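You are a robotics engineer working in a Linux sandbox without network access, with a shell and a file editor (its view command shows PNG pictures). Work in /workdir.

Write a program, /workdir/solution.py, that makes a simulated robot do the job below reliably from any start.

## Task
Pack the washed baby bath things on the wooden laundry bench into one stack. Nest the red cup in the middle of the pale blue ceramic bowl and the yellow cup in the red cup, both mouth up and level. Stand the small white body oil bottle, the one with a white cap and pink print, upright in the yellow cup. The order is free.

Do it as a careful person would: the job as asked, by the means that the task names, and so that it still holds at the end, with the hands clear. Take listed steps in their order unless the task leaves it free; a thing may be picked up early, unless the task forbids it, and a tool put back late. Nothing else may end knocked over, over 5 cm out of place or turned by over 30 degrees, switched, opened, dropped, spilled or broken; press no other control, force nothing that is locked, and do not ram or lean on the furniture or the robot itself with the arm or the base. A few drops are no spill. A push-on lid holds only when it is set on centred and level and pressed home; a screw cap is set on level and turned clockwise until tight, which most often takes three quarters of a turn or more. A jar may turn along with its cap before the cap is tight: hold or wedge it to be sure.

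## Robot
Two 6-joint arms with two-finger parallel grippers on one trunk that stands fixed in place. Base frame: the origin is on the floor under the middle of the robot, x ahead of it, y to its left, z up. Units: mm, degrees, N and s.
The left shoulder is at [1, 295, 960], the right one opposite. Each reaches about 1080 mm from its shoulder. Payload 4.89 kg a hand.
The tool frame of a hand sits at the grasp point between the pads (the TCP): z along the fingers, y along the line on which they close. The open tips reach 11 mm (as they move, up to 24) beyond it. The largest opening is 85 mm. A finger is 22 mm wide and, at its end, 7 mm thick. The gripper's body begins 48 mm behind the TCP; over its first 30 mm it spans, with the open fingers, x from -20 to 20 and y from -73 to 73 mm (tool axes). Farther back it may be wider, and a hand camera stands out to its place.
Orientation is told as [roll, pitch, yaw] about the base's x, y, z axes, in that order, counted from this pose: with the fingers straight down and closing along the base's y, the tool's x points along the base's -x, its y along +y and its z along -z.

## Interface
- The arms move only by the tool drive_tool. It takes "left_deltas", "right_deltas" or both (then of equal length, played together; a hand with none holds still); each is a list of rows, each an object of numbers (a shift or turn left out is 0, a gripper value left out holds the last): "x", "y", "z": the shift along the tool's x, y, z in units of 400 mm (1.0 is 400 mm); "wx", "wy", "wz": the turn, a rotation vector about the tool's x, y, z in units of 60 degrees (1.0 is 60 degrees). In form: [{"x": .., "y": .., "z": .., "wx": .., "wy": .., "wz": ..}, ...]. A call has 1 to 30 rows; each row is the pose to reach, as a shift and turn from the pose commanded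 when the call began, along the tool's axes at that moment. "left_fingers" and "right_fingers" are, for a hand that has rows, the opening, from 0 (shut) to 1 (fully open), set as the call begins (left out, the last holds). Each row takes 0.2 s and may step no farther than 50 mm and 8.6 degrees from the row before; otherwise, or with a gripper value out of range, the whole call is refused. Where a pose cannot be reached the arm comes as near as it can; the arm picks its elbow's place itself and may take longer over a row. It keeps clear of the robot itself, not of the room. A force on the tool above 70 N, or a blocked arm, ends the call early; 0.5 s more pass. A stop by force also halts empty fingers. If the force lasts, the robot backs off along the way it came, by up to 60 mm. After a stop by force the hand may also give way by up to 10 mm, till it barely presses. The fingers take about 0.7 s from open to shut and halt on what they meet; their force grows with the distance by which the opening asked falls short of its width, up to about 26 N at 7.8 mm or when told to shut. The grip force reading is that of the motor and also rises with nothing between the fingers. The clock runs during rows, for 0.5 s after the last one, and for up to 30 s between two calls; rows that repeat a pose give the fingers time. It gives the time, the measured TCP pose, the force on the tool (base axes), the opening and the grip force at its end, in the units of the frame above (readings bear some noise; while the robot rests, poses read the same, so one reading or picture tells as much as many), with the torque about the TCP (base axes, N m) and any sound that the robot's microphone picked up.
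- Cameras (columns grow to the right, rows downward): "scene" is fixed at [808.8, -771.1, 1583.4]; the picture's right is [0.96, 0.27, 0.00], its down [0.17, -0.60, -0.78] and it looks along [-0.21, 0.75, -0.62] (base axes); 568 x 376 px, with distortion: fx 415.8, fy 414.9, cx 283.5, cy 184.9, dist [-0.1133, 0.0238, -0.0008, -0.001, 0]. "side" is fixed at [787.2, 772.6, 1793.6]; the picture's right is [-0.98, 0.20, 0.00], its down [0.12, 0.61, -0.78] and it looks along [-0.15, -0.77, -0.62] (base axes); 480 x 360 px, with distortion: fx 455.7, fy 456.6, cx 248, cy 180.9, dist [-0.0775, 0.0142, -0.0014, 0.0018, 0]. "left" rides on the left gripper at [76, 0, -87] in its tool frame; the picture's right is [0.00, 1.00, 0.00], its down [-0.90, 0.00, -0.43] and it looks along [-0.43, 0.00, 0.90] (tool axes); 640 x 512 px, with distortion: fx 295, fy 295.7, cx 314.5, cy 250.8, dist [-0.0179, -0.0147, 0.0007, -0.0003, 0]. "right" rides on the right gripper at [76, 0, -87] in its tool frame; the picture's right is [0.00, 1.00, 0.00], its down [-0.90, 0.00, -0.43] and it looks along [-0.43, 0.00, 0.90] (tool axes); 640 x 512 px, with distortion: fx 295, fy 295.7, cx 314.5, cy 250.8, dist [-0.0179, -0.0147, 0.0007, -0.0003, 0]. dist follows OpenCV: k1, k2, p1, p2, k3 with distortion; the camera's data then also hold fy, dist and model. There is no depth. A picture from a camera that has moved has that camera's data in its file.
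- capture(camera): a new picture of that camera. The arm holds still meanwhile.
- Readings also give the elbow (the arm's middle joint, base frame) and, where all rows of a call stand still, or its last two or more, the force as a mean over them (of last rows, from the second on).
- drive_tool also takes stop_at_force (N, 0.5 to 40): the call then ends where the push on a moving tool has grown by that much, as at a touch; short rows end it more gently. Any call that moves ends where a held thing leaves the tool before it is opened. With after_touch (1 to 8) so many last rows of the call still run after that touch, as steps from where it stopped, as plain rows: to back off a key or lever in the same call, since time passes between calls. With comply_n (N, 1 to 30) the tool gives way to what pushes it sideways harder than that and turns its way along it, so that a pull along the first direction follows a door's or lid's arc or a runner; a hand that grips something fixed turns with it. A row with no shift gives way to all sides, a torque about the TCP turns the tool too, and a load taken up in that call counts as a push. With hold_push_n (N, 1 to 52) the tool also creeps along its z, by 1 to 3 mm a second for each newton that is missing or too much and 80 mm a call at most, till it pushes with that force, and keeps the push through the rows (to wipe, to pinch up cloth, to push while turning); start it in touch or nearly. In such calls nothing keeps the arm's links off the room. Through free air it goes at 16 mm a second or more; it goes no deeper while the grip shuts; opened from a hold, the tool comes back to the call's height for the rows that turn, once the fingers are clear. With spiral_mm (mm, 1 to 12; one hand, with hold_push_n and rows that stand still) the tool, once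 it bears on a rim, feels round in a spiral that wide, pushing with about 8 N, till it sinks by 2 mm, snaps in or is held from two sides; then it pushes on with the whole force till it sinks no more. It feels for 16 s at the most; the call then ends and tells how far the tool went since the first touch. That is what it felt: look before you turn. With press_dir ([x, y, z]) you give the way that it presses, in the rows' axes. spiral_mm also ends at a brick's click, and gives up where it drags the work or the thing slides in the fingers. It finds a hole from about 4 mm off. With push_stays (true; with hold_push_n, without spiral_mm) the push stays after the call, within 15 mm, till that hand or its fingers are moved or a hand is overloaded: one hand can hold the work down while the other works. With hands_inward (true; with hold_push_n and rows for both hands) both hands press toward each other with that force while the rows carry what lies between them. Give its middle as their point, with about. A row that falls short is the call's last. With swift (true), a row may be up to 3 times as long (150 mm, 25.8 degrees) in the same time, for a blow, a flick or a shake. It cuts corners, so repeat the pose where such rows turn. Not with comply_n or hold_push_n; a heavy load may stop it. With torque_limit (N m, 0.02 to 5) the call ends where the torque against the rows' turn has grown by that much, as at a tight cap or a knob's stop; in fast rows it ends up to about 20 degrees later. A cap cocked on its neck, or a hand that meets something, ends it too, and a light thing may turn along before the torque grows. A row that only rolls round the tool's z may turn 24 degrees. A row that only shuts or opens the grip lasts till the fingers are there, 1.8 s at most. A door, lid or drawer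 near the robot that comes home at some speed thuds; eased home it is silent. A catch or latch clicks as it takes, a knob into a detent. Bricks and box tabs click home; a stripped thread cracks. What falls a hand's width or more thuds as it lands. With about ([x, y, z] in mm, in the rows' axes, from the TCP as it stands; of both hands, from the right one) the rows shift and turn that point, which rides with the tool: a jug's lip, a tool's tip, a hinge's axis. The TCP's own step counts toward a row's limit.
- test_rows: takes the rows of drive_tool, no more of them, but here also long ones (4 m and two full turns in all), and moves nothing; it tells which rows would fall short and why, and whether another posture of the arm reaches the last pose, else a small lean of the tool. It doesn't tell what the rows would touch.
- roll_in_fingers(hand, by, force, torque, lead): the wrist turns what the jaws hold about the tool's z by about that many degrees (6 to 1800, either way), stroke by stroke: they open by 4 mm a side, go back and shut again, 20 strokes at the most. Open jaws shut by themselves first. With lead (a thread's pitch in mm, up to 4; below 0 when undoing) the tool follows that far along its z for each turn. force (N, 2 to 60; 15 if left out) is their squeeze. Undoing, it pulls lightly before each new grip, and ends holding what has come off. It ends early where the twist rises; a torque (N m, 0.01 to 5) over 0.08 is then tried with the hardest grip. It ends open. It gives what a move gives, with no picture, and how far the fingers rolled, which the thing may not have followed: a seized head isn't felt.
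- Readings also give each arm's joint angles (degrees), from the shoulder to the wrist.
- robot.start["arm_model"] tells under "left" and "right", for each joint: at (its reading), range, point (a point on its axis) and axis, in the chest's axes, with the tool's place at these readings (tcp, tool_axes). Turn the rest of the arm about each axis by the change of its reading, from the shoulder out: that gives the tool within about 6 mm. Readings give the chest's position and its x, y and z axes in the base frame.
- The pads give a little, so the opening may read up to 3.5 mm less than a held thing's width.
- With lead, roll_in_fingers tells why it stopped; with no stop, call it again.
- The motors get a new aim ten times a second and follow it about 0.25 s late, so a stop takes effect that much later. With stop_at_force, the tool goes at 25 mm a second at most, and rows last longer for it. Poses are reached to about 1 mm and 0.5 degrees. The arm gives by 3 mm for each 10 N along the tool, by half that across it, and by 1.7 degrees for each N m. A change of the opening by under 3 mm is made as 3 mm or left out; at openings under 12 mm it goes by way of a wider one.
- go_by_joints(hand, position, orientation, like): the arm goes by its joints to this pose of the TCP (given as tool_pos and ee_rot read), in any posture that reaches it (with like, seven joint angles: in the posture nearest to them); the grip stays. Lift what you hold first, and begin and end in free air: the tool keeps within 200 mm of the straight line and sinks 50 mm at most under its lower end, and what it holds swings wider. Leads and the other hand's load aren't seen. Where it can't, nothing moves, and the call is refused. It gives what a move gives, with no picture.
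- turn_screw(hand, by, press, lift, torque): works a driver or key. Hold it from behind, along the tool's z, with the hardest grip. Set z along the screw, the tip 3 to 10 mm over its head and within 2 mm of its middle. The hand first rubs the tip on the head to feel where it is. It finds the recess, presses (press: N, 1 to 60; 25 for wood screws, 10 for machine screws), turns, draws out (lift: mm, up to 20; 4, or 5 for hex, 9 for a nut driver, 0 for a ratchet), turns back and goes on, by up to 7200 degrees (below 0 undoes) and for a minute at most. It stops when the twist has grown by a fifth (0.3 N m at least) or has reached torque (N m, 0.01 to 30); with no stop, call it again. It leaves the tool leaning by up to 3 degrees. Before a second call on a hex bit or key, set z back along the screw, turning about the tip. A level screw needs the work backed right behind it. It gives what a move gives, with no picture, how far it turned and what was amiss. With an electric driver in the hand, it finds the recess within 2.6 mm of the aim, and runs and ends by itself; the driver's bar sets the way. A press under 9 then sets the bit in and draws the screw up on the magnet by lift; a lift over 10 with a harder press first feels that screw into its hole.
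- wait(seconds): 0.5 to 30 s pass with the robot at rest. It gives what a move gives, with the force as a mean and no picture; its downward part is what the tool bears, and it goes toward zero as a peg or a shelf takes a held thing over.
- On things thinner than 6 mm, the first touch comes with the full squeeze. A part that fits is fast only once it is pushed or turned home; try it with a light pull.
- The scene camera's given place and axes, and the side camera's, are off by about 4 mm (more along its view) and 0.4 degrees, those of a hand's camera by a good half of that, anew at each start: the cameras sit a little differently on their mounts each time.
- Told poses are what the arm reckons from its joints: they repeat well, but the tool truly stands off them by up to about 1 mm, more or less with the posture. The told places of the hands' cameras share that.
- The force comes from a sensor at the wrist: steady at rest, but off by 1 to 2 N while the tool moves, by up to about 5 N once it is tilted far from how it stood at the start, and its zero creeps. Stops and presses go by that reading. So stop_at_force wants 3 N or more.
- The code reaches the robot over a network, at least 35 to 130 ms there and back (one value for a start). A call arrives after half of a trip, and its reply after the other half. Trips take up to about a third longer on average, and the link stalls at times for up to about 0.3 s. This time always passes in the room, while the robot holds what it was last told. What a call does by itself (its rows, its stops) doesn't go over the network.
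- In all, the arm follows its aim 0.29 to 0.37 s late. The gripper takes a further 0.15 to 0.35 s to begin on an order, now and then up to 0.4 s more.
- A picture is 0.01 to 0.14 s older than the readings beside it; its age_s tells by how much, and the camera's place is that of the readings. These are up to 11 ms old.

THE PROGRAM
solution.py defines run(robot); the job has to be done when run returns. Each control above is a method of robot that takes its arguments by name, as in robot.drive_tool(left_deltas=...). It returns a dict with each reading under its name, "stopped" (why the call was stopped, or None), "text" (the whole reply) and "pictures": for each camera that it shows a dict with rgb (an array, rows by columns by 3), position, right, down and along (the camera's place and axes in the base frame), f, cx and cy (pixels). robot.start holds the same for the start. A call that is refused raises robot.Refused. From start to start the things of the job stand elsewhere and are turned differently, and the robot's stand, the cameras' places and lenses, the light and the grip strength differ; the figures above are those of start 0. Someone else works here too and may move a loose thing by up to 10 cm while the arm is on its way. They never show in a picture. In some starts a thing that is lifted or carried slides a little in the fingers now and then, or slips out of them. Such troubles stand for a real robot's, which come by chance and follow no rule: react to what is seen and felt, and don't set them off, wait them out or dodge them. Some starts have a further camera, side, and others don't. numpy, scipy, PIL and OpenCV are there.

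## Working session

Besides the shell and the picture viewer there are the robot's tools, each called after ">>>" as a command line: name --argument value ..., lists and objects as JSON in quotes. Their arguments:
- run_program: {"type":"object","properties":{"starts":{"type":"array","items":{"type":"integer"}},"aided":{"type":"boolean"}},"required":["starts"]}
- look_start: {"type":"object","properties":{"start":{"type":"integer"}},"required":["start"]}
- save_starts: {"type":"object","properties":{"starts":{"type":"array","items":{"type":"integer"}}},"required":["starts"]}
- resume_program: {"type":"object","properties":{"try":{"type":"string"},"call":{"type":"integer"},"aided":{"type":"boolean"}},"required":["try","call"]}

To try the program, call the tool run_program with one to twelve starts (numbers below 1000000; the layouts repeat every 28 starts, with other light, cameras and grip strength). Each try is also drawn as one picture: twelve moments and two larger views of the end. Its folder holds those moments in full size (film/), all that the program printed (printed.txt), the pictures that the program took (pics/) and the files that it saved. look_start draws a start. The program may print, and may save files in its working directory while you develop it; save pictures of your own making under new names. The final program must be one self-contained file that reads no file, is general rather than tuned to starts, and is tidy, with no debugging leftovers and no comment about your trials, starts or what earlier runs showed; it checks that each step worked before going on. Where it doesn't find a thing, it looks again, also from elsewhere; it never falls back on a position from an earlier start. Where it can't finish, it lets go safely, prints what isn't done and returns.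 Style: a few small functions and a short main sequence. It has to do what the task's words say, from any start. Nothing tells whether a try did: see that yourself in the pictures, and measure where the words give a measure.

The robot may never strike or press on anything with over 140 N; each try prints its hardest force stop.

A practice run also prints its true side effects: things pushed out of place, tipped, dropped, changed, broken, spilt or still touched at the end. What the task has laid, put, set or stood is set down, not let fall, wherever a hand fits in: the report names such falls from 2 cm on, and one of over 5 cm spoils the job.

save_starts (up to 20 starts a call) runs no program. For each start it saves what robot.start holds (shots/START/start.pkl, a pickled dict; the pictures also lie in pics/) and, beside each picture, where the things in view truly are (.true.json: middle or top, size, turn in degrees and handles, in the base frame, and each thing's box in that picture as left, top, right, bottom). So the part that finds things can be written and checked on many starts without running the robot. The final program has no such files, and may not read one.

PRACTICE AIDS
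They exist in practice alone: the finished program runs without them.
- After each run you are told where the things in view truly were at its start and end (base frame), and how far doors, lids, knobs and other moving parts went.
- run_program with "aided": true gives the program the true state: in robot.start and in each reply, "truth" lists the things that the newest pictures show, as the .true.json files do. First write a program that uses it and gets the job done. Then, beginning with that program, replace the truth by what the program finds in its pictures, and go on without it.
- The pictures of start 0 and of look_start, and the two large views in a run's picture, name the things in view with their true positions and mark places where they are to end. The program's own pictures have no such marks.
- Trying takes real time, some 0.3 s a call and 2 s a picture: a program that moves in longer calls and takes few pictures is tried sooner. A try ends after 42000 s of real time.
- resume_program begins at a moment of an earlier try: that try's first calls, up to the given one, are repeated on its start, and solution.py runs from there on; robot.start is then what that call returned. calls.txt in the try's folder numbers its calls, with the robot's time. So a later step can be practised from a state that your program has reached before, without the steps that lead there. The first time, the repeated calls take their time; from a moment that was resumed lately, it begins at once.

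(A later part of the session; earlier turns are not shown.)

```bash
cd /workdir; cat dev/harness.py; cat dev/build.sh; cat dev/rp.py; ls runs; cat runs/009_start107/log.txt | head -150
```

```text
# ======== dev harness
import pickle, time, traceback
_log = open('log.txt', 'w'); _T = {}; _prev = {}
def _p(*a): print(*a, file=_log, flush=True)
def _r(x, n=1): return np.round(np.asarray(x, float), n).tolist()
def _truth(L):
    for t in L.get('truth') or []:
        n = t['name']
        if n == 'stacking cup': n = RED if max(t['size']) > 70 else YELLOW
        n = {'rinse bowl': BOWL, 'travel bottle': BOTTLE}.get(n, n)
        if 'centre' in t and (n in STACK or n == 'travel bottle cap'): _T[n] = t
    for n in STACK:
        if n in _T:
            v = _T[n]['centre'] + [_T[n]['tilt']]
            if n in _prev and np.abs(np.subtract(v, _prev[n])).max() > 1: _p('          *', n, v)
            _prev[n] = v
def _d(t):
    if t is None: return None
    e = _r((t.middle - _T[t.name]['centre']) - (2.5 * t.axis if t.name == BOTTLE else 0)) if t.name in _T else ''
    return f'{t.name}@{_r(t.middle, 0)} tilt {t.tilt:.0f} sc {t.score:.2f} err {e}'
class _Proxy:
    def __init__(s, r): s.r = r; s.start = s.last = r.start; s.Refused = r.Refused; s.n = 0; s.k = 0; _truth(r.start)
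    def __getattr__(s, name):
        def call(**a):
            s.n += 1
            if s.n > 700: raise RuntimeError('budget')
            L = getattr(s.r, name)(**a)
            if name == 'capture':
                _truth(L); c = a['camera']; pic = dict(L['pictures'][c]); pic['rgb'] = cv2.imencode('.png', pic['rgb'])[1]
                pickle.dump(dict(pic=pic, state={k: v for k, v in s.last.items() if k not in ('pictures', 'truth')}, truth=dict(_T)), open(f'snap{s.k:02d}_{c}.pkl', 'wb')); _p(f'   {s.n} snap{s.k:02d}', c); s.k += 1
            else:
                s.last = L; h = 'left' if 'left_deltas' in a else 'right'
                _p(f'   {s.n} t{L["t"]:.0f}', h, L[h + '_tool_pos'], L[h + '_ee_rot'], 'Fz', L[h + '_force'][2], 'open', L[h + '_opening'], L[h + '_finger_force'], (L['stopped'] or '')[:110], [L[k] for k in L if 'sound' in k] or '')
                _truth(L)
            return L
        return call
def _wrap(name, show):
    f = globals()[name]
    def g(*a, **k):
        try: o = f(*a, **k)
        except Setback as e: _p('!!', name, e); raise
        _p(name, show(o, *a)); return o
    globals()[name] = g
_wrap('survey', lambda w, *a: (w.stacked, [_d(t) for t in w.things.values()]))
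_wrap('plan_transfer', lambda p, w, t, *a: (t.name, p.hand, _r(p.cost), _r(p.turn, 0), p.spot, 'room', _r(w.room(p.hand, grasp_pose(t, p.load, p.turn), GRIPS[t.name].approach, ignore=[t.name]))))
_wrap('sight', lambda t, *a: _d(t))
_wrap('watch_load', lambda o, arms, *a: _d(arms.load.in_base(arms.pose(arms.hand))))
_wrap('watch_stack', lambda o, w, *a: [_d(w.things[n]) for n in w.stacked])
_wrap('set_down', lambda o, arms, pose: (o, _r(pose)))
_wrap('mount_error', lambda o, *a: _r(o))
_wrap('pick', lambda *a: '')
_wrap('place', lambda *a: '')
_run = run
def run(robot):
    t = time.time()
    try: _run(_Proxy(robot))
    except Exception: traceback.print_exc()
    _p('real', round(time.time() - t))
cd /workdir/dev; cat main.py harness.py > ../solution.py
import glob,pickle,numpy as np,cv2,re,ast,importlib,sys
import main as S
def snap(run,i):
    f=glob.glob(f'/workdir/runs/{run}/snap{i:02d}_*.pkl')[0]; d=pickle.load(open(f,'rb')); d['pic']['rgb']=cv2.imdecode(d['pic']['rgb'],1); d['cam']=f.split('_')[-1][:-4]; return d
def errors(run): return dict(zip(('left','right'),[np.array(ast.literal_eval(x)) for x in re.findall(r'mount_error (.*)',open(f'/workdir/runs/{run}/log.txt').read())]))
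def view(run,i):
    d=snap(run,i); c=d['cam']; L=d['state']
    if c not in S.SIDE: return S.View(d['pic'])
    p=np.r_[L[c+'_tool_pos'],L[c+'_ee_rot']]; v=S.View(d['pic'],errors(run)[c]); t=S.tool_of(d['pic'],p)
    for b in S.gripper_boxes(L[c+'_opening']): v.hide(t[:3]+S.box_points(*b,15)@S.axes(t).T)
    v.truth=d['truth']; v.pose=p; v.hand=c; return v
def surveys(run):
    out=[]; last=[]
    for l in open(f'/workdir/runs/{run}/log.txt'):
        m=re.search(r'snap(\d+)',l)
        if m: last.append(int(m[1]))
        if l.startswith(('survey','!! survey the bowl')): out.append(last[-6:])
    return out
def mapimg(W,z=3):
    H=(W.field<0).sum(2)*5; im=cv2.applyColorMap(np.clip(H*1.1,0,255).astype(np.uint8),cv2.COLORMAP_TURBO); im[H==0]=0; im[W.bare]=90; im=cv2.resize(im,None,fx=z,fy=z,interpolation=0)
    px=lambda p: tuple((((p[:2]-S.AREA[0])/5*z)[::-1]).astype(int).tolist())
    for x in W.things.values(): cv2.circle(im,px(x.middle),int(x.radius*z/5),(255,255,255),1)
    return im,px
def mont(ims,nc,name='m1.png'):
    H=max(i.shape[0] for i in ims);W=max(i.shape[1] for i in ims); ims=[np.pad(i,((0,H-i.shape[0]),(0,W-i.shape[1]),(0,0))) for i in ims]
    while len(ims)%nc: ims.append(ims[0]*0)
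    cv2.imwrite('/workdir/dev/'+name,np.vstack([np.hstack(ims[i:i+nc]) for i in range(0,len(ims),nc)]))
def bgr(v): return v.rgb.astype(np.uint8)[...,::-1].copy()
if __name__=='__main__':
    mont([snap(sys.argv[1],int(i))['pic']['rgb'][...,::-1] for i in sys.argv[2].split(',')],3)
005_start11
005_start12
005_start16
005_start2
005_start21
005_start22
005_start4
005_start7
006_start29
006_start31
006_start33
006_start34
006_start37
006_start38
006_start43
006_start45
008_start33
009_start100
009_start101
009_start102
009_start103
009_start104
009_start105
009_start106
009_start107
   1 snap00 left
mount_error [-1.2, -2.0, 4.2]
   2 snap01 right
mount_error [-0.6, 1.8, 0.4]
   3 t2 left [429.6, 479.8, 1199.9] [0.1, 0.0, 0.0] Fz 0.0 open 85.3 0.1  
   4 t5 right [430.4, -479.8, 1199.9] [0.0, 0.0, 0.0] Fz 0.8 open 85.3 0.2  
   5 t8 left [645.6, 139.6, 1259.7] [0.0, -14.9, -0.2] Fz -0.3 open 85.3 0.2  
   6 snap02 left
   7 t10 left [675.1, 70.7, 1260.0] [0.0, -14.9, 0.3] Fz -0.7 open 85.3 0.0  
   8 snap03 left
   9 t11 left [739.7, 100.4, 1259.9] [0.0, -15.0, -0.2] Fz -0.7 open 85.3 0.0  
   10 snap04 left
   11 t16 left [429.7, 478.4, 1199.5] [-0.1, -0.1, 0.2] Fz -0.5 open 85.3 0.0  
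   12 t20 right [644.7, -269.3, 1259.7] [-0.2, -14.8, 0.0] Fz 0.6 open 85.3 0.1  
   13 snap05 right
   14 t21 right [675.2, -200.7, 1260.5] [0.2, -15.2, -0.2] Fz 0.8 open 85.3 0.0  
   15 snap06 right
   16 t23 right [740.6, -229.8, 1259.4] [-0.3, -15.0, 0.5] Fz 0.7 open 85.3 0.0  
   17 snap07 right
   18 t27 right [428.5, -478.2, 1199.0] [0.3, 0.1, -0.3] Fz 0.4 open 85.3 0.0  
survey (['bowl'], ['bowl@[689.0, -140.0, 930.0] tilt 0 sc 0.74 err [-1.1, 0.7, 0.5]', 'red cup@[886.0, -78.0, 922.0] tilt 0 sc 0.75 err [0.2, 0.5, -0.5]', 'yellow cup@[709.0, -361.0, 922.0] tilt 0 sc 0.73 err [0.5, -0.2, -0.5]', 'bottle@[885.0, -298.0, 955.0] tilt 0 sc 0.58 err [-0.6, -0.1, 0.5]'])
plan_transfer ('red cup', 'right', 2.1, [-0.0, -20.0, 20.0], None, 'room', 17.6)
   19 t38 right [428.7, -478.1, 1199.0] [0.3, 0.1, -0.3] Fz 0.5 open 85.3 0.1  
   20 t43 right [840.1, -115.9, 1082.5] [0.1, -17.9, 18.1] Fz 0.6 open 85.3 0.0  
   21 t45 right [885.2, -78.1, 995.3] [-0.1, -20.2, 20.2] Fz 0.8 open 85.3 0.0  
   22 snap08 right
sight red cup@[887.0, -78.0, 922.0] tilt 0 sc 0.67 err [0.5, -0.5, -0.5]
   23 t48 right [885.0, -79.2, 950.0] [-0.1, -20.2, 20.2] Fz 1.1 open 85.3 0.1  
   24 snap09 right
sight red cup@[887.0, -78.0, 922.0] tilt 0 sc 0.71 err [0.6, -0.2, -0.5]
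   25 t50 right [884.9, -79.2, 950.5] [-0.1, -20.3, 19.7] Fz 3.8 open 73.1 40.5  
   26 t51 right [885.0, -79.3, 993.8] [0.1, -19.8, 20.1] Fz -0.2 open 73.1 40.2  
          * red cup [886.0, -79.0, 966.0, 1]
pick 
   27 t54 right [687.5, -140.6, 1041.0] [-0.2, -19.6, 15.4] Fz 1.3 open 73.1 40.8  
          * red cup [689.0, -140.0, 1013.0, 1]
   28 snap10 right
watch_load red cup@[689.0, -140.0, 1014.0] tilt 0 sc 0.71 err [0.1, -0.3, 0.6]
watch_stack ['bowl@[690.0, -141.0, 930.0] tilt 0 sc 0.75 err [-0.3, -0.1, 0.5]']
   29 t60 right [688.5, -141.2, 954.8] [0.1, -20.3, 14.8] Fz 1.7 open 73.1 40.1 stopped in row 20 (right hand): the force on the tool changed by as much as was asked; the commanded pose now  
          * red cup [690.0, -141.0, 927.0, 0]
   30 t63 right [688.5, -141.3, 954.8] [0.1, -20.3, 14.8] Fz 0.9 open 77.7 0.0  
   31 t64 right [687.5, -141.3, 1038.8] [0.1, -20.3, 14.8] Fz 0.3 open 77.7 0.1  
set_down (True, [688.0, -141.6, 953.9, -0.0, -20.0, 15.0])
place 
   32 snap11 right
watch_stack ['bowl@[690.0, -141.0, 930.0] tilt 0 sc 0.75 err [-0.2, 0.0, 0.5]', 'red cup@[689.0, -140.0, 926.0] tilt 0 sc 0.71 err [-0.6, 0.5, -0.5]']
plan_transfer ('yellow cup', 'right', 0.0, [0.0, 0.0, -10.0], None, 'room', 44.1)
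   33 t67 right [687.6, -141.3, 1038.6] [0.3, -19.8, 14.7] Fz 0.5 open 80.9 0.0  
   34 t70 right [710.0, -361.7, 998.9] [0.0, -0.2, -10.0] Fz 0.9 open 80.9 0.1  
          * yellow cup [712.0, -294.0, 923.0, 0]
          * yellow cup [712.0, -287.0, 923.0, 0]
   35 snap12 right
!! sight the yellow cup is not where it was
!! pick the yellow cup is not where it was
   36 t75 right [430.0, -479.7, 1199.8] [-0.1, 0.1, 0.1] Fz 0.8 open 80.9 0.1  
   37 t79 left [645.1, 80.1, 1240.2] [0.0, -14.8, 0.2] Fz 0.0 open 85.3 0.1  
   38 snap13 left
   39 t81 left [674.5, 9.8, 1239.5] [0.0, -15.2, 0.1] Fz -0.4 open 85.3 0.0  
   40 snap14 left
   41 t82 left [740.3, 40.2, 1240.8] [-0.1, -15.1, -0.3] Fz -0.6 open 85.3 0.1  
   42 snap15 left
   43 t87 left [446.9, 455.3, 1203.0] [-0.2, -0.8, -0.2] Fz 0.0 open 85.3 0.2  
   44 t88 left [429.7, 479.7, 1200.6] [0.3, 0.1, 0.2] Fz 0.0 open 85.3 0.2  
   45 t91 right [644.9, -330.0, 1239.9] [-0.2, -14.8, -0.2] Fz 1.0 open 80.9 0.0  
   46 snap16 right
   47 t93 right [674.6, -260.1, 1240.6] [0.2, -15.2, 0.1] Fz 0.6 open 80.9 0.1  
   48 snap17 right
   49 t94 right [740.2, -290.2, 1240.3] [0.2, -15.1, 0.1] Fz 0.6 open 80.9 0.0  
   50 snap18 right
   51 t98 right [429.6, -479.4, 1201.0] [-0.3, -0.2, 0.2] Fz 0.1 open 80.9 0.1  
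survey (['bowl', 'red cup'], ['bowl@[688.0, -140.0, 930.0] tilt 0 sc 0.74 err [-1.5, 0.7, 0.5]', 'red cup@[688.0, -140.0, 926.0] tilt 0 sc 0.77 err [-1.8, 1.0, -0.5]', 'yellow cup@[712.0, -286.0, 922.0] tilt 0 sc 0.69 err [-0.3, 0.6, -0.5]', 'bottle@[886.0, -298.0, 955.0] tilt 0 sc 0.58 err [-0.4, 0.5, 0.5]'])
plan_transfer ('yellow cup', 'right', 0.1, [0.0, 0.0, 20.0], None, 'room', 22.5)
   52 t108 right [429.6, -479.4, 1201.1] [-0.3, -0.2, 0.2] Fz 0.1 open 80.9 0.1  
   53 t113 right [712.0, -287.0, 997.6] [0.1, 0.3, 19.7] Fz 0.8 open 80.9 0.0  
   54 snap19 right
sight yellow cup@[712.0, -287.0, 922.0] tilt 0 sc 0.69 err [0.2, 0.3, -0.5]
   55 t115 right [712.0, -287.2, 953.0] [-0.1, -0.1, 20.2] Fz 0.7 open 80.9 0.2  
   56 snap20 right
sight yellow cup@[712.0, -287.0, 922.0] tilt 0 sc 0.68 err [0.4, 0.2, -0.5]
   57 t118 right [711.9, -287.2, 953.3] [-0.1, -0.1, 20.2] Fz 0.6 open 61.5 24.3  
   58 t119 right [712.1, -286.2, 998.1] [0.0, 0.0, 19.7] Fz 0.0 open 61.5 24.7  
          * yellow cup [712.0, -286.0, 968.0, 0]
pick 
   59 t122 right [688.5, -140.3, 1043.1] [0.2, 0.1, 15.3] Fz 0.3 open 61.5 24.3  
          * yellow cup [688.0, -140.0, 1013.0, 0]
   60 snap21 right
watch_load yellow cup@[688.0, -140.0, 1012.0] tilt 0 sc 0.59 err [0.4, -0.2, -0.6]
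watch_stack ['bowl@[690.0, -141.0, 930.0] tilt 0 sc 0.76 err [-0.0, 0.1, 0.5]', 'red cup@[689.0, -140.0, 926.0] tilt 0 sc 0.77 err [-0.8, 0.6, -0.5]']
   61 t127 right [689.0, -140.4, 967.7] [-0.1, -0.2, 14.8] Fz 1.7 open 61.5 24.4 stopped in row 17 (right hand): the force on the tool changed by as much as was asked; the commanded pose now  
          * yellow cup [689.0, -140.0, 937.0, 0]
   62 t130 right [689.0, -140.3, 967.7] [-0.1, -0.2, 14.8] Fz 0.8 open 68.4 0.2  
          * yellow cup [690.0, -141.0, 931.0, 0]
   63 t131 right [689.1, -141.2, 1046.1] [0.1, 0.1, 14.8] Fz 0.7 open 68.4 0.0  
set_down (True, [689.2, -140.4, 961.2, 0.0, -0.0, 15.0])
place 
   64 snap22 right
watch_stack ['bowl@[690.0, -141.0, 930.0] tilt 0 sc 0.76 err [-0.2, -0.1, 0.5]', 'red cup@[690.0, -141.0, 926.0] tilt 0 sc 0.66 err [-0.2, 0.5, -0.5]', 'yellow cup@[690.0, -141.0, 930.0] tilt 0 sc 0.80 err [0.1, 0.0, -0.5]']
plan_transfer ('bottle', 'right', 6.5, [-0.0, -15.0, 20.0], None, 'room', 30.0)
   65 t134 right [689.2, -141.1, 1045.9] [0.1, 0.1, 14.8] Fz 0.9 open 62.3 0.1  
   66 t138 right [884.7, -297.7, 1056.0] [0.0, -15.0, 20.1] Fz 0.8 open 62.3 0.0  
   67 snap23 right
sight bottle@[886.0, -298.0, 955.0] tilt 0 sc 0.58 err [0.1, 0.3, 0.5]
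   68 t142 right [884.2, -297.6, 975.1] [0.0, -15.0, 20.1] Fz 0.9 open 62.3 0.1  
   69 snap24 right
sight bottle@[886.0, -298.0, 955.0] tilt 0 sc 0.55 err [0.4, 0.2, 0.5]
   70 t145 right [884.2, -297.7, 975.2] [0.0, -15.0, 20.1] Fz 0.8 open 28.7 24.0  
          * bottle [886.0, -296.0, 953.0, 0]
   71 t146 right [884.2, -298.9, 1055.7] [0.0, -15.0, 20.1] Fz 0.3 open 28.7 23.8  
          * bottle [886.0, -298.0, 1033.0, 0]
pick 
   72 t149 right [688.4, -140.8, 1066.0] [0.2, -14.9, 14.8] Fz 0.3 open 28.7 24.1  
          * bottle [690.0, -140.0, 1043.0, 0]
   73 snap25 right
watch_load bottle@[689.0, -141.0, 1029.0] tilt 12 sc 0.52 err [-0.6, -0.5, -16.7]
watch_stack ['bowl@[690.0, -141.0, 930.0] tilt 0 sc 0.76 err [-0.4, -0.1, 0.5]', 'red cup@[690.0, -141.0, 926.0] tilt 0 sc 0.65 err [-0.4, 0.3, -0.5]', 'yellow cup@[689.0, -141.0, 930.0] tilt 0 sc 0.77 err [-0.6, -0.2, -0.5]']
   74 t151 right [696.9, -138.5, 1081.3] [-0.3, -2.7, 14.9] Fz 0.3 open 28.7 23.8  
          * bottle [693.0, -139.0, 1059.0, 12]
   75 snap26 right
watch_load bottle@[690.0, -141.0, 1045.0] tilt 0 sc 0.55 err [-3.2, -1.6, -16.7]
watch_stack ['bowl@[690.0, -141.0, 930.0] tilt 0 sc 0.75 err [-0.2, 0.2, 0.5]', 'red cup@[689.0, -140.0, 926.0] tilt 0 sc 0.77 err [-0.6, 0.6, -0.5]', 'yellow cup@[690.0, -141.0, 930.0] tilt 0 sc 0.80 err [-0.0, 0.1, -0.5]']
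   76 t157 right [697.2, -139.3, 997.0] [-0.1, -2.3, 14.9] Fz 0.2 open 28.7 23.6  
          * bottle [694.0, -140.0, 974.0, 13]
   77 t159 right [697.4, -139.6, 993.5] [-0.1, -2.3, 15.4] Fz 0.6 open 28.7 24.0  
          * bottle [694.0, -140.0, 971.0, 13]
   78 t160 right [696.6, -139.0, 1081.3] [0.4, -2.4, 14.9] Fz -0.5 open 28.7 23.8  
          * bottle [693.0, -139.0, 1059.0, 13]
set_down (False, [697.3, -138.9, 1003.5, 0.0, -2.4, 15.0])
   79 t161 right [697.5, -138.9, 1081.6] [-0.3, -2.7, 14.9] Fz -0.5 open 28.7 24.4  
   80 snap27 right
watch_load bottle@[690.0, -141.0, 1045.0] tilt 0 sc 0.54 err [-3.6, -2.0, -16.4]
watch_stack ['bowl@[690.0, -141.0, 930.0] tilt 0 sc 0.75 err [-0.3, -0.1, 0.5]', 'red cup@[689.0, -141.0, 926.0] tilt 0 sc 0.77 err [-0.7, 0.3, -0.5]', 'yellow cup@[690.0, -141.0, 930.0] tilt 0 sc 0.81 err [0.0, -0.2, -0.5]']
   81 t167 right [696.8, -138.4, 999.2] [-0.1, -2.3, 14.9] Fz 0.0 open 28.7 23.7  
          * bottle [694.0, -139.0, 977.0, 13]
   82 t169 right [698.1, -140.1, 993.3] [0.4, -2.4, 15.4] Fz 0.2 open 28.7 23.7  
          * bottle [694.0, -140.0, 971.0, 13]
   83 t170 right [696.4, -138.5, 1081.8] [-0.2, -2.4, 14.8] Fz -0.1 open 28.7 24.4  
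          * bottle [693.0, -139.0, 1059.0, 13]
set_down (False, [697.3, -139.2, 1003.5, 0.0, -2.4, 15.0])
   84 t171 right [697.5, -139.8, 1081.6] [-0.2, -2.4, 14.8] Fz -0.1 open 28.7 24.7  
   85 snap28 right
watch_load bottle@[690.0, -142.0, 1045.0] tilt 0 sc 0.55 err [-3.8, -1.9, -16.4]
watch_stack ['bowl@[690.0, -141.0, 930.0] tilt 0 sc 0.76 err [-0.3, -0.1, 0.5]', 'red cup@[689.0, -141.0, 926.0] tilt 0 sc 0.78 err [-0.7, 0.3, -0.5]', 'yellow cup@[690.0, -141.0, 930.0] tilt 0 sc 0.80 err [-0.1, -0.1, -0.5]']
   86 t177 right [697.5, -138.0, 999.0] [0.2, -2.6, 15.2] Fz 0.0 open 28.7 23.9  
          * bottle [694.0, -138.0, 976.0, 12]
   87 t179 right [697.1, -139.2, 993.3] [0.2, -2.6, 15.2] Fz 0.2 open 28.7 24.2  
          * bottle [694.0, -139.0, 971.0, 12]
   88 t180 right [697.1, -138.9, 1081.4] [-0.2, -2.4, 14.8] Fz -0.3 open 28.7 24.0  
          * bottle [694.0, -139.0, 1059.0, 13]
set_down (False, [697.2, -139.1, 1003.5, 0.0, -2.4, 15.0])
```

```bash
cd /workdir; sed -n 340,520p dev/main.py
```

```text
        core = model.rings([(h, 0.9 * r)], 9)
    else:
        core = model.rings([(0.15 * h, 0.6 * r), (0.6 * h, 0.6 * r), (0.9 * h, 0.3 * r)], 3)
    total, weight = 3 * np.log(0.15), 3
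    for view in views:
        like = view.likeness[model.name]
        size = int(5 * r * view.scale(np.r_[area.mean(0), BENCH])) + 1
        patch = like * (1 - 0.7 * cv2.blur(like, (size, size)))
        for point in core:
            pixels = view.project(grid + point)
            free = sample(view.free, pixels)
            total, weight = total + free * np.log(sample(patch, pixels) + 0.15), weight + free
    merit = np.exp(total / weight)
    peaks = (merit == ndimage.maximum_filter(merit, 7)) & (merit > 0.28)
    return best([replace(model, foot=model.foot + shift, score=m) for shift, m in zip(grid[peaks], merit[peaks])], count)


def best(things, count):
    return sorted(things, key=lambda thing: -thing.score)[:count]


def lying(name, heading):
    """The thing on its side on the bench, with its middle over the origin."""
    (_, low), (height, high) = SHAPES[name][0][0], SHAPES[name][0][-1]
    axis = unit(np.array([np.cos(heading), np.sin(heading), max(high - low, 0) / height]))
    thing = Thing(name, np.zeros(3), axis)
    return replace(thing, foot=np.r_[-thing.middle[:2], BENCH - thing.rings()[:, 2].min()])


def find(name, views, area=AREA):
    """The thing standing on the bench or, failing that, fallen over; None if it is not seen."""
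    found = [fit(c, views) for c in candidates(Thing(name, BENCH * UP, UP), views, 8, area)]
    if name != BOWL and not any(thing.score > 0.6 for thing in found):
        guesses = [c for heading in np.arange(12) * np.pi / 6 for c in candidates(lying(name, heading), views, 3, area)]
        found += [replace(t, score=t.score - 0.03) for t in (fit(c, views, SWIVEL) for c in best(guesses, 24))]
    return next((thing for thing in best(found, 1) if thing.score > 0.45), None)


def find_stack(bowl, views, names=STACK):
    """The bowl and the things that sit upright in the middle of it, from the bottom up."""
    stack = [bowl]
    for name in names[1:]:
        thing = fit(Thing(name, stack[-1].foot + FLOOR_THICKNESS * UP, UP), views, nested=True, reach=4)
        if thing.score < 0.15 or apart(thing, stack[-1]) > (14 if name == BOTTLE else 7):
            break
        stack.append(thing)
    while len(stack) > 1 and stack[-1].score < 0.35:
        stack.pop()
    return stack


# ---------------------------------------------------------------- the room over the bench

def surface(view, others):
    """The place that each pixel shows, by matching with views from nearby; NaN where that is unsure."""
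    def window(image):
        return cv2.blur(image, (7, 7))

    def texture(v):
        return np.log(v.rgb[..., 0] + 20) + np.log(v.rgb[..., 2] + 20)

    rays = view.rays()
    rays = rays / np.maximum(-rays[..., 2:], 0.2)
    own, textures = texture(view), [texture(other) for other in others]
    mean = window(own)
    spread = window(own * own) - mean * mean
    levels, matches = np.arange(BENCH - 18, BENCH + 270, 6), []
    for level in levels:
        places, match = view.origin + rays * (view.origin[2] - level), 1
        for other, image in zip(others, textures):
            pixels = other.project(places)
            warped = sample(image, pixels)
            middle = window(warped)
            alike = 2 * (window(own * warped) - mean * middle) / (spread + window(warped * warped) - middle**2 + 6e-4)
            match = np.minimum(match, alike * (window(sample(other.free, pixels)) > 0.99))
        matches.append(match)
    matches = np.array(matches)
    index, top = matches.argmax(0), matches.max(0)
    rival = np.where(np.abs(np.arange(len(levels))[:, None, None] - index) > 4, matches, -1).max(0)
    sure = (top > 0.6) & (top > rival + 0.1) & (cv2.erode(view.free, np.ones((13, 13))) > 0)
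    index = cv2.filterSpeckles(np.where(sure, index, -9).astype(np.int16), -9, 50, 1)[0]
    return view.origin + rays * np.where(index >= 0, view.origin[2] - levels[index], np.nan)[..., None]


def confirmed(places, view, seen):
    """The places, less those through which another view sees something lower."""
    points = places[np.isfinite(places[..., 2])]
    column, row = view.project(points).round().astype(int).T
    heights = np.pad(seen[..., 2], 1, constant_values=np.nan)
    lower = [heights[np.clip(row + 1 + i, 0, heights.shape[0] - 1), np.clip(column + 1 + j, 0, heights.shape[1] - 1)] < points[:, 2] - 25
             for i, j in product((-4, 0, 4), repeat=2)]
    return points[np.sum(lower, 0) < 5]


class World:
    """The things of the job, which of them are stacked, and the distance to everything else."""

    def __init__(self, views, things, stacked, points):
        self.views, self.things, self.stacked = views, things, stacked
        for thing in things.values():
            points = points[(thing.gap(points) > 12) | (points[:, 2] < BENCH + 10)]
        bins = [np.arange(a, b + 1, CELL) for a, b in zip([*AREA[0], BENCH - CELL / 2], [*AREA[1], BENCH + 400])]
        counts = np.histogramdd(points, bins)[0]
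        dense = (counts > 0) & (ndimage.uniform_filter(counts, 3) * 27 > 25)
        solid = np.logical_or.accumulate(dense[..., ::-1], 2)[..., ::-1]
        self.bare = solid[..., 0] & ~solid[..., 3]
        islands = ndimage.label(solid[..., 3], np.ones((3, 3)))[0]
        solid &= (solid[..., 3] & (np.bincount(islands.ravel())[islands] > 9))[..., None]
        self.field = CELL * (ndimage.distance_transform_edt(~solid) - ndimage.distance_transform_edt(solid) - 0.5 + solid)

    def gaps(self, points, ignore=(), hollow=(), wider=0.0):
        cells = (points - [*(AREA[0] + CELL / 2), BENCH]) / CELL
        gaps = np.minimum(ndimage.map_coordinates(self.field, cells.T, order=1, mode="nearest"), points[:, 2] - BENCH + 4)
        for name, thing in self.things.items():
            if name not in ignore:
                gaps = np.minimum(gaps, thing.gap(points, name in hollow, wider))
        return gaps

    def room(self, hand, pose, opening, load=None, **options):
        """The least distance of hand, wrist and load from anything on the bench."""
        points = hand_points(opening) if load is None else np.vstack([hand_points(opening), load.rings(count=12)])
        points = np.vstack([posture(hand, pose)[2], pose[:3] + points @ axes(pose).T])
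        gaps = self.gaps(points, **options)
        return min(gaps[:3].min() - 65, gaps[3:].min())

    def free_spots(self, thing):
        """Bare places on the bench to stand the thing on, well apart, the nearest first."""
        cells = np.argwhere(ndimage.minimum_filter(ndimage.uniform_filter(self.bare * 1.0, 7), 11) > 0.15)
        spots = np.c_[AREA[0] + CELL * (cells + 0.5), np.full(len(cells), BENCH)]
        spots = spots[self.gaps(spots + 90 * UP, [thing.name]) > 50]
        for point in replace(thing, foot=12 * UP, axis=UP).rings([(0, 0), (0, thing.radius + 5)], 8):
            spots = spots[self.gaps(spots + point, [thing.name]) > 12]
        chosen = []
        while len(spots) and len(chosen) < 10:
            chosen.append(spots[np.linalg.norm(spots - thing.middle, axis=1).argmin()])
            spots = spots[np.linalg.norm(spots - chosen[-1], axis=1) > 70]
        return chosen


# ---------------------------------------------------------------- planning

@dataclass(frozen=True, eq=False)
class Plan:
    cost: float
    hand: str
    load: Thing        # the thing in the tool's frame, once it is held
    turn: np.ndarray   # roll, pitch and yaw of the hand at the pick
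    spot: np.ndarray   # place on the bench for it, or None for the stack


def cramped(room):
    return max(18 - room, 0) ** 2 / 8


def strain(hand, pose):
    stretch, twist, _ = posture(hand, pose)
    return max(stretch - 720, 0) / 20 + max(stretch - 795, 0) / 2 + (twist / 60) ** 2


def grasp_pose(thing, load, turn):
    """The pose with this turn at which the thing sits in the hand as the load does."""
    pose, height = np.r_[0, 0, 0, turn], GRIPS[thing.name].height
    return np.r_[thing.foot + height * thing.axis - axes(pose) @ (load.foot + height * load.axis), turn]


def upright_pose(load, foot, yaw):
    """The pose with this yaw at which the load stands upright on the given place."""
    x, y, z = load.axis
    turn = np.r_[np.degrees([np.arctan2(y, -z), np.arcsin(np.clip(x, -1, 1))]), yaw]
    return np.r_[foot - axes(np.r_[0, 0, 0, turn]) @ load.foot, turn]


def loads(name):
    """The ways to hold the thing: pitch, roll, and the thing in the tool's frame."""
    grip, radius = GRIPS[name], Thing(name, UP, UP).radius
    for pitch, roll in product(sorted({s * p for p in grip.pitches for s in (1, -1)}), grip.rolls):
        if not roll or abs(pitch) <= grip.nesting:
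            axis = UP @ axes(np.r_[0, 0, 0, roll, pitch, 0])
            pinch = (tip_length(2 * radius) - grip.depth - 0.4 * abs(roll)) * UP
            yield pitch, roll, Thing(name, pinch - grip.height * axis, axis)
```

```bash
cd /workdir; for s in 100 101 102 103 104 105 106; do echo == $s; grep -E '^(survey|!!|plan_transfer|watch_load|set_down|real)' runs/009_start$s/log.txt | cut -c1-330; done; cd dev; python rp.py 009_start107 23,24,25,26,27,29
```

```text
== 100
survey (['bowl'], ['bowl@[713.0, -43.0, 930.0] tilt 0 sc 0.73 err [-0.6, -0.1, 0.5]', 'red cup@[885.0, -2.0, 922.0] tilt 0 sc 0.73 err [0.3, -0.8, -0.5]', 'yellow cup@[682.0, -277.0, 922.0] tilt 0 sc 0.68 err [-0.9, -0.9, -0.5]', 'bottle@[869.0, 75.0, 955.0] tilt 0 sc 0.63 err [0.9, 0.0, 0.5]'])
plan_transfer ('red cup', 'right', 4.2, [0.0, -20.0, 50.0], None, 'room', 21.7)
watch_load red cup@[713.0, -43.0, 1012.0] tilt 0 sc 0.70 err [-0.6, -0.2, 1.1]
set_down (True, [711.0, -44.0, 953.9, 0.0, -20.0, 15.0])
plan_transfer ('yellow cup', 'right', 0.0, [0.0, 0.0, 0.0], None, 'room', 44.1)
watch_load yellow cup@[711.0, -44.0, 1012.0] tilt 0 sc 0.51 err [-0.8, -0.2, -0.6]
set_down (True, [710.4, -44.8, 961.2, -0.0, -0.0, 15.0])
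plan_transfer ('bottle', 'left', 10.5, [0.0, -15.0, -70.0], None, 'room', 19.8)
!! sight the bottle is not where it was
!! pick the bottle is not where it was
survey (['bowl', 'red cup', 'yellow cup'], ['bowl@[714.0, -44.0, 930.0] tilt 0 sc 0.72 err [-0.3, -0.8, 0.5]', 'red cup@[712.0, -45.0, 926.0] tilt 0 sc 0.53 err [-0.4, -0.8, -0.5]', 'yellow cup@[712.0, -45.0, 930.0] tilt 0 sc 0.81 err [0.1, 0.3, -0.5]', 'bottle@[870.0, 76.0, 955.0] tilt 0 sc 0.62 err [1.7, 0.6, 0.5]'])
plan_transfer ('bottle', 'right', 16.8, [0.0, -45.0, 80.0], None, 'room', 19.2)
watch_load bottle@[711.0, -44.0, 1045.0] tilt 0 sc 0.34 err [-0.6, -0.6, -0.4]
set_down (True, [704.1, -46.2, 985.5, 0.0, -45.0, 15.0])
survey (['bowl', 'red cup', 'yellow cup', 'bottle'], ['bowl@[713.0, -44.0, 930.0] tilt 0 sc 0.66 err [-1.0, -0.6, 0.5]', 'red cup@[711.0, -45.0, 926.0] tilt 0 sc 0.45 err [-1.2, -0.6, -0.5]', 'yellow cup@[711.0, -45.0, 930.0] tilt 0 sc 0.50 err [-0.6, 0.2, -0.5]', 'bottle@[709.0, -45.0, 967.0] tilt 0 sc 0.60 err [0.2, 0.1, 0.5]'
real 323
== 101
survey (['bowl'], ['bowl@[693.0, 100.0, 930.0] tilt 0 sc 0.74 err [-0.7, -1.7, 0.5]', 'red cup@[864.0, 159.0, 922.0] tilt 0 sc 0.77 err [0.9, -0.8, -0.5]', 'yellow cup@[683.0, -61.0, 922.0] tilt 0 sc 0.62 err [0.6, -2.0, -0.5]', 'bottle@[1000.0, 107.0, 955.0] tilt 0 sc 0.74 err [-0.2, -1.5, 0.5]'])
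plan_transfer ('red cup', 'left', 3.3, [0.0, -10.0, -60.0], None, 'room', 15.6)
watch_load red cup@[693.0, 101.0, 1013.0] tilt 0 sc 0.70 err [-1.9, -0.5, 1.0]
set_down (True, [691.3, 101.1, 954.1, 0.0, -10.0, -15.0])
plan_transfer ('yellow cup', 'left', 0.3, [0.0, -10.0, -30.0], None, 'room', 32.9)
watch_load yellow cup@[693.0, 99.0, 1013.0] tilt 0 sc 0.48 err [-1.4, 0.2, -0.1]
set_down (True, [691.1, 99.8, 961.1, 0.0, -10.0, -15.0])
plan_transfer ('bottle', 'left', 14.7, [-0.0, -35.0, -20.0], None, 'room', 25.1)
watch_load bottle@[693.0, 98.0, 1047.0] tilt 0 sc 0.41 err [-0.1, -0.5, -0.4]
set_down (True, [688.9, 100.1, 986.4, -0.0, -35.0, -15.0])
survey (['bowl', 'red cup', 'yellow cup', 'bottle'], ['bowl@[692.0, 99.0, 930.0] tilt 0 sc 0.74 err [-1.8, -1.8, 0.5]', 'red cup@[693.0, 98.0, 926.0] tilt 0 sc 0.62 err [-1.9, -1.9, -0.5]', 'yellow cup@[693.0, 98.0, 930.0] tilt 0 sc 0.68 err [-1.6, -1.6, -0.5]', 'bottle@[692.0, 97.0, 967.0] tilt 0 sc 0.78 err [-1.4, -1.8, 0.5]']
real 248
== 102
survey (['bowl'], ['bowl@[734.0, 108.0, 930.0] tilt 0 sc 0.74 err [-2.3, -1.2, 0.5]', 'red cup@[910.0, 160.0, 922.0] tilt 0 sc 0.78 err [-3.2, -0.2, -0.5]', 'yellow cup@[714.0, -231.0, 922.0] tilt 0 sc 0.70 err [-0.7, -1.4, -0.5]', 'bottle@[876.0, 14.0, 955.0] tilt 0 sc 0.66 err [-2.2, 1.0, 0.5]'])
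plan_transfer ('red cup', 'left', 6.9, [0.0, -10.0, -60.0], None, 'room', 13.8)
watch_load red cup@[734.0, 106.0, 1012.0] tilt 0 sc 0.70 err [-1.1, -0.3, -0.0]
set_down (True, [734.6, 110.2, 954.1, 0.0, -10.0, -15.0])
plan_transfer ('yellow cup', 'right', 1.3, [0.0, -20.0, 0.0], None, 'room', 40.7)
watch_load yellow cup@[737.0, 113.0, 1013.0] tilt 0 sc 0.66 err [-1.7, -1.3, -0.1]
set_down (True, [735.2, 108.5, 960.7, -0.0, -20.0, 30.0])
plan_transfer ('bottle', 'left', 10.5, [0.0, -25.0, -20.0], None, 'room', 37.9)
watch_load bottle@[736.0, 109.0, 1045.0] tilt 0 sc 0.37 err [-1.6, -0.4, 0.8]
set_down (True, [734.6, 112.6, 987.1, 0.0, -25.0, -15.0])
survey (['bowl', 'red cup', 'yellow cup', 'bottle'], ['bowl@[734.0, 109.0, 930.0] tilt 0 sc 0.72 err [-1.6, -1.6, 0.5]', 'red cup@[736.0, 110.0, 926.0] tilt 0 sc 0.51 err [-1.6, -0.6, -0.5]', 'yellow cup@[736.0, 111.0, 930.0] tilt 0 sc 0.61 err [-1.6, -0.3, -0.5]', 'bottle@[738.0, 114.0, 967.0] tilt 0 sc 0.64 err [-0.7, 0.8, 0.5
real 270
== 103
survey (['bowl'], ['bowl@[734.0, -12.0, 930.0] tilt 0 sc 0.73 err [-2.6, -0.5, 0.5]', 'red cup@[861.0, 110.0, 922.0] tilt 0 sc 0.76 err [-2.5, -0.2, -0.5]', 'yellow cup@[676.0, -313.0, 922.0] tilt 0 sc 0.67 err [-1.8, 0.2, -0.5]', 'bottle@[947.0, 37.0, 955.0] tilt 0 sc 0.73 err [-4.9, -0.6, 0.5]'])
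plan_transfer ('red cup', 'right', 10.2, [-9.0, -20.0, 70.0], None, 'room', 19.1)
watch_load red cup@[735.0, -11.0, 1013.0] tilt 0 sc 0.71 err [-1.4, 0.7, 0.3]
set_down (True, [734.2, -10.3, 950.5, -9.0, -20.0, 30.0])
plan_transfer ('yellow cup', 'right', 0.3, [0.0, -10.0, 0.0], None, 'room', 42.3)
watch_load yellow cup@[733.0, -9.0, 1012.0] tilt 0 sc 0.54 err [-1.5, 0.9, 0.0]
set_down (True, [731.3, -9.0, 961.1, 0.0, -10.0, 15.0])
plan_transfer ('bottle', 'right', 15.7, [0.0, -45.0, 40.0], None, 'room', 25.2)
watch_load bottle@[732.0, -9.0, 1046.0] tilt 0 sc 0.35 err [-5.3, -0.3, 0.2]
set_down (True, [725.4, -10.8, 985.5, 0.0, -45.0, 15.0])
survey (['bowl', 'red cup', 'yellow cup', 'bottle'], ['bowl@[733.0, -10.0, 930.0] tilt 0 sc 0.69 err [-2.1, -1.3, 0.5]', 'red cup@[731.0, -11.0, 926.0] tilt 0 sc 0.49 err [-3.7, -1.1, -0.5]', 'yellow cup@[733.0, -11.0, 930.0] tilt 0 sc 0.51 err [-2.4, -1.2, -0.5]', 'bottle@[737.0, -8.0, 967.0] tilt 0 sc 0.61 err [-2.3, -1.0, 0.5
real 247
== 104
survey (['bowl'], ['bowl@[762.0, 2.0, 930.0] tilt 0 sc 0.72 err [-1.8, -0.1, 0.5]', 'red cup@[912.0, 110.0, 922.0] tilt 0 sc 0.76 err [-0.6, 0.3, -0.5]', 'yellow cup@[706.0, -252.0, 922.0] tilt 0 sc 0.67 err [-0.9, -0.6, -0.5]', 'bottle@[913.0, -35.0, 955.0] tilt 0 sc 0.66 err [-2.6, -1.0, 0.5]'])
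plan_transfer ('red cup', 'left', 10.1, [-9.0, -10.0, 60.0], None, 'room', 14.3)
!! sight the red cup is not where it was
!! pick the red cup is not where it was
survey (['bowl'], ['bowl@[762.0, 2.0, 930.0] tilt 0 sc 0.74 err [-1.7, -0.1, 0.5]', 'red cup@[827.0, 99.0, 922.0] tilt 0 sc 0.56 err [-1.8, -0.0, -0.5]', 'yellow cup@[706.0, -252.0, 922.0] tilt 0 sc 0.67 err [-0.9, -0.8, -0.5]', 'bottle@[915.0, -35.0, 955.0] tilt 0 sc 0.66 err [-1.3, -0.6, 0.5]'])
plan_transfer ('red cup', 'left', 1.6, [0.0, -20.0, 30.0], None, 'room', 19.5)
watch_load red cup@[762.0, 2.0, 1012.0] tilt 0 sc 0.75 err [-1.1, 1.4, -0.1]
set_down (True, [759.9, 4.4, 953.9, -0.0, -20.0, -15.0])
plan_transfer ('yellow cup', 'right', 0.8, [0.0, -10.0, 0.0], None, 'room', 42.3)
watch_load yellow cup@[758.0, 6.0, 1012.0] tilt 0 sc 0.44 err [1.5, -0.2, -2.0]
set_down (True, [762.0, 2.2, 961.1, 0.0, -10.0, 30.0])
plan_transfer ('bottle', 'right', 11.7, [0.0, -25.0, 20.0], None, 'room', 35.1)
watch_load bottle@[764.0, 2.0, 1045.0] tilt 0 sc 0.37 err [-0.4, -0.9, 0.2]
set_down (True, [759.4, 1.9, 987.1, 0.0, -25.0, 15.0])
survey (['bowl', 'red cup', 'yellow cup', 'bottle'], ['bowl@[762.0, 2.0, 930.0] tilt 0 sc 0.65 err [-1.3, 0.1, 0.5]', 'red cup@[759.0, 3.0, 926.0] tilt 0 sc 0.39 err [-4.2, -0.2, -0.5]', 'yellow cup@[761.0, 2.0, 930.0] tilt 0 sc 0.45 err [-1.7, -0.8, -0.5]', 'bottle@[762.0, 2.0, 967.0] tilt 0 sc 0.59 err [-1.8, -1.6, 0.5]'])
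real 321
== 105
survey (['bowl'], ['bowl@[703.0, -86.0, 930.0] tilt 0 sc 0.67 err [-0.3, -1.1, 0.5]', 'red cup@[884.0, 4.0, 922.0] tilt 0 sc 0.78 err [0.9, -2.2, -0.5]', 'yellow cup@[701.0, -255.0, 922.0] tilt 0 sc 0.68 err [0.0, -2.4, -0.5]', 'bottle@[795.0, 102.0, 955.0] tilt 0 sc 0.48 err [0.8, -0.2, 0.5]'])
plan_transfer ('red cup', 'left', 3.5, [0.0, -20.0, -20.0], None, 'room', 23.6)
!! sight the red cup is not where it was
!! pick the red cup is not where it was
survey (['bowl'], ['bowl@[703.0, -86.0, 930.0] tilt 0 sc 0.69 err [-0.2, -0.8, 0.5]', 'red cup@[848.0, -53.0, 922.0] tilt 0 sc 0.76 err [-0.3, -2.2, -0.5]', 'yellow cup@[701.0, -255.0, 922.0] tilt 0 sc 0.67 err [0.1, -1.7, -0.5]', 'bottle@[988.0, -343.0, 916.0] tilt 90 sc 0.46 err [191.9, -444.8, -36.0]'])
plan_transfer ('red cup', 'left', 3.7, [0.0, -20.0, -50.0], None, 'room', 18.3)
watch_load red cup@[703.0, -85.0, 1012.0] tilt 0 sc 0.74 err [-1.2, 0.5, 0.2]
set_down (True, [701.4, -83.3, 953.9, 0.0, -20.0, -30.0])
plan_transfer ('yellow cup', 'right', 0.0, [0.0, 0.0, 0.0], None, 'room', 39.5)
watch_load yellow cup@[705.0, -82.0, 1012.0] tilt 0 sc 0.47 err [0.5, -0.0, 1.1]
set_down (True, [704.6, -83.5, 961.2, -0.0, -0.0, 15.0])
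!! plan_transfer no way to take the bottle
survey (['bowl', 'red cup', 'yellow cup'], ['bowl@[703.0, -84.0, 930.0] tilt 0 sc 0.65 err [-0.8, -0.5, 0.5]', 'red cup@[704.0, -83.0, 926.0] tilt 0 sc 0.46 err [-0.7, -0.4, -0.5]', 'yellow cup@[705.0, -84.0, 930.0] tilt 0 sc 0.75 err [0.1, -1.0, -0.5]', 'bottle@[795.0, 101.0, 955.0] tilt 0 sc 0.52 err [0.7, -0.5, 0.5]'])
plan_transfer ('bottle', 'left', 6.1, [-0.0, -15.0, 10.0], None, 'room', 24.0)
watch_load bottle@[705.0, -85.0, 1046.0] tilt 0 sc 0.42 err [0.3, -0.8, 0.7]
set_down (True, [703.7, -81.1, 987.5, -0.0, -15.0, -30.0])
survey (['bowl', 'red cup', 'yellow cup', 'bottle'], ['bowl@[704.0, -84.0, 930.0] tilt 0 sc 0.63 err [-0.4, -0.3, 0.5]', 'red cup@[705.0, -83.0, 926.0] tilt 0 sc 0.45 err [0.3, -0.5, -0.5]', 'yellow cup@[705.0, -84.0, 930.0] tilt 0 sc 0.50 err [0.1, -0.9, -0.5]', 'bottle@[705.0, -83.0, 967.0] tilt 0 sc 0.59 err [0.1, -0.6, 0.5]'
real 377
== 106
survey (['bowl'], ['bowl@[707.0, 33.0, 930.0] tilt 0 sc 0.77 err [-0.7, 0.6, 0.5]', 'red cup@[872.0, 39.0, 922.0] tilt 0 sc 0.73 err [0.7, 0.2, -0.5]', 'yellow cup@[663.0, -275.0, 922.0] tilt 0 sc 0.70 err [0.2, 0.2, -0.5]', 'bottle@[673.0, -120.0, 955.0] tilt 0 sc 0.60 err [-0.6, 0.1, 0.5]'])
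plan_transfer ('red cup', 'right', 3.9, [0.0, -20.0, 30.0], None, 'room', 26.6)
!! sight the red cup is not where it was
!! pick the red cup is not where it was
survey (['bowl'], ['bowl@[707.0, 33.0, 930.0] tilt 0 sc 0.77 err [-0.8, 0.5, 0.5]', 'red cup@[925.0, 56.0, 922.0] tilt 0 sc 0.71 err [0.9, 0.9, -0.5]', 'yellow cup@[663.0, -275.0, 922.0] tilt 0 sc 0.71 err [-0.0, 0.4, -0.5]', 'bottle@[673.0, -120.0, 955.0] tilt 0 sc 0.61 err [-0.6, 0.3, 0.5]'])
plan_transfer ('red cup', 'left', 4.2, [0.0, -20.0, -20.0], None, 'room', 20.6)
watch_load red cup@[708.0, 32.0, 1013.0] tilt 0 sc 0.77 err [-1.0, -0.1, 0.1]
set_down (True, [704.9, 33.1, 953.9, -0.0, -20.0, -15.0])
plan_transfer ('yellow cup', 'right', 0.3, [0.0, -10.0, 0.0], None, 'room', 42.3)
watch_load yellow cup@[706.0, 35.0, 1011.0] tilt 0 sc 0.55 err [0.5, 0.1, 0.0]
set_down (True, [706.0, 32.7, 961.1, 0.0, -10.0, 30.0])
plan_transfer ('bottle', 'right', 4.3, [0.0, 0.0, 0.0], None, 'room', 39.0)
watch_load bottle@[708.0, 34.0, 1046.0] tilt 0 sc 0.66 err [0.5, -0.3, 0.1]
set_down (True, [708.2, 32.6, 987.8, 0.0, 0.0, 30.0])
survey (['bowl', 'red cup', 'yellow cup', 'bottle'], ['bowl@[707.0, 33.0, 930.0] tilt 0 sc 0.74 err [-1.1, 0.1, 0.5]', 'red cup@[706.0, 34.0, 926.0] tilt 0 sc 0.47 err [-1.6, 0.7, -0.5]', 'yellow cup@[708.0, 33.0, 930.0] tilt 0 sc 0.52 err [-0.3, 0.3, -0.5]', 'bottle@[708.0, 34.0, 967.0] tilt 0 sc 0.63 err [0.3, 0.1, 0.5]'])
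real 317
```

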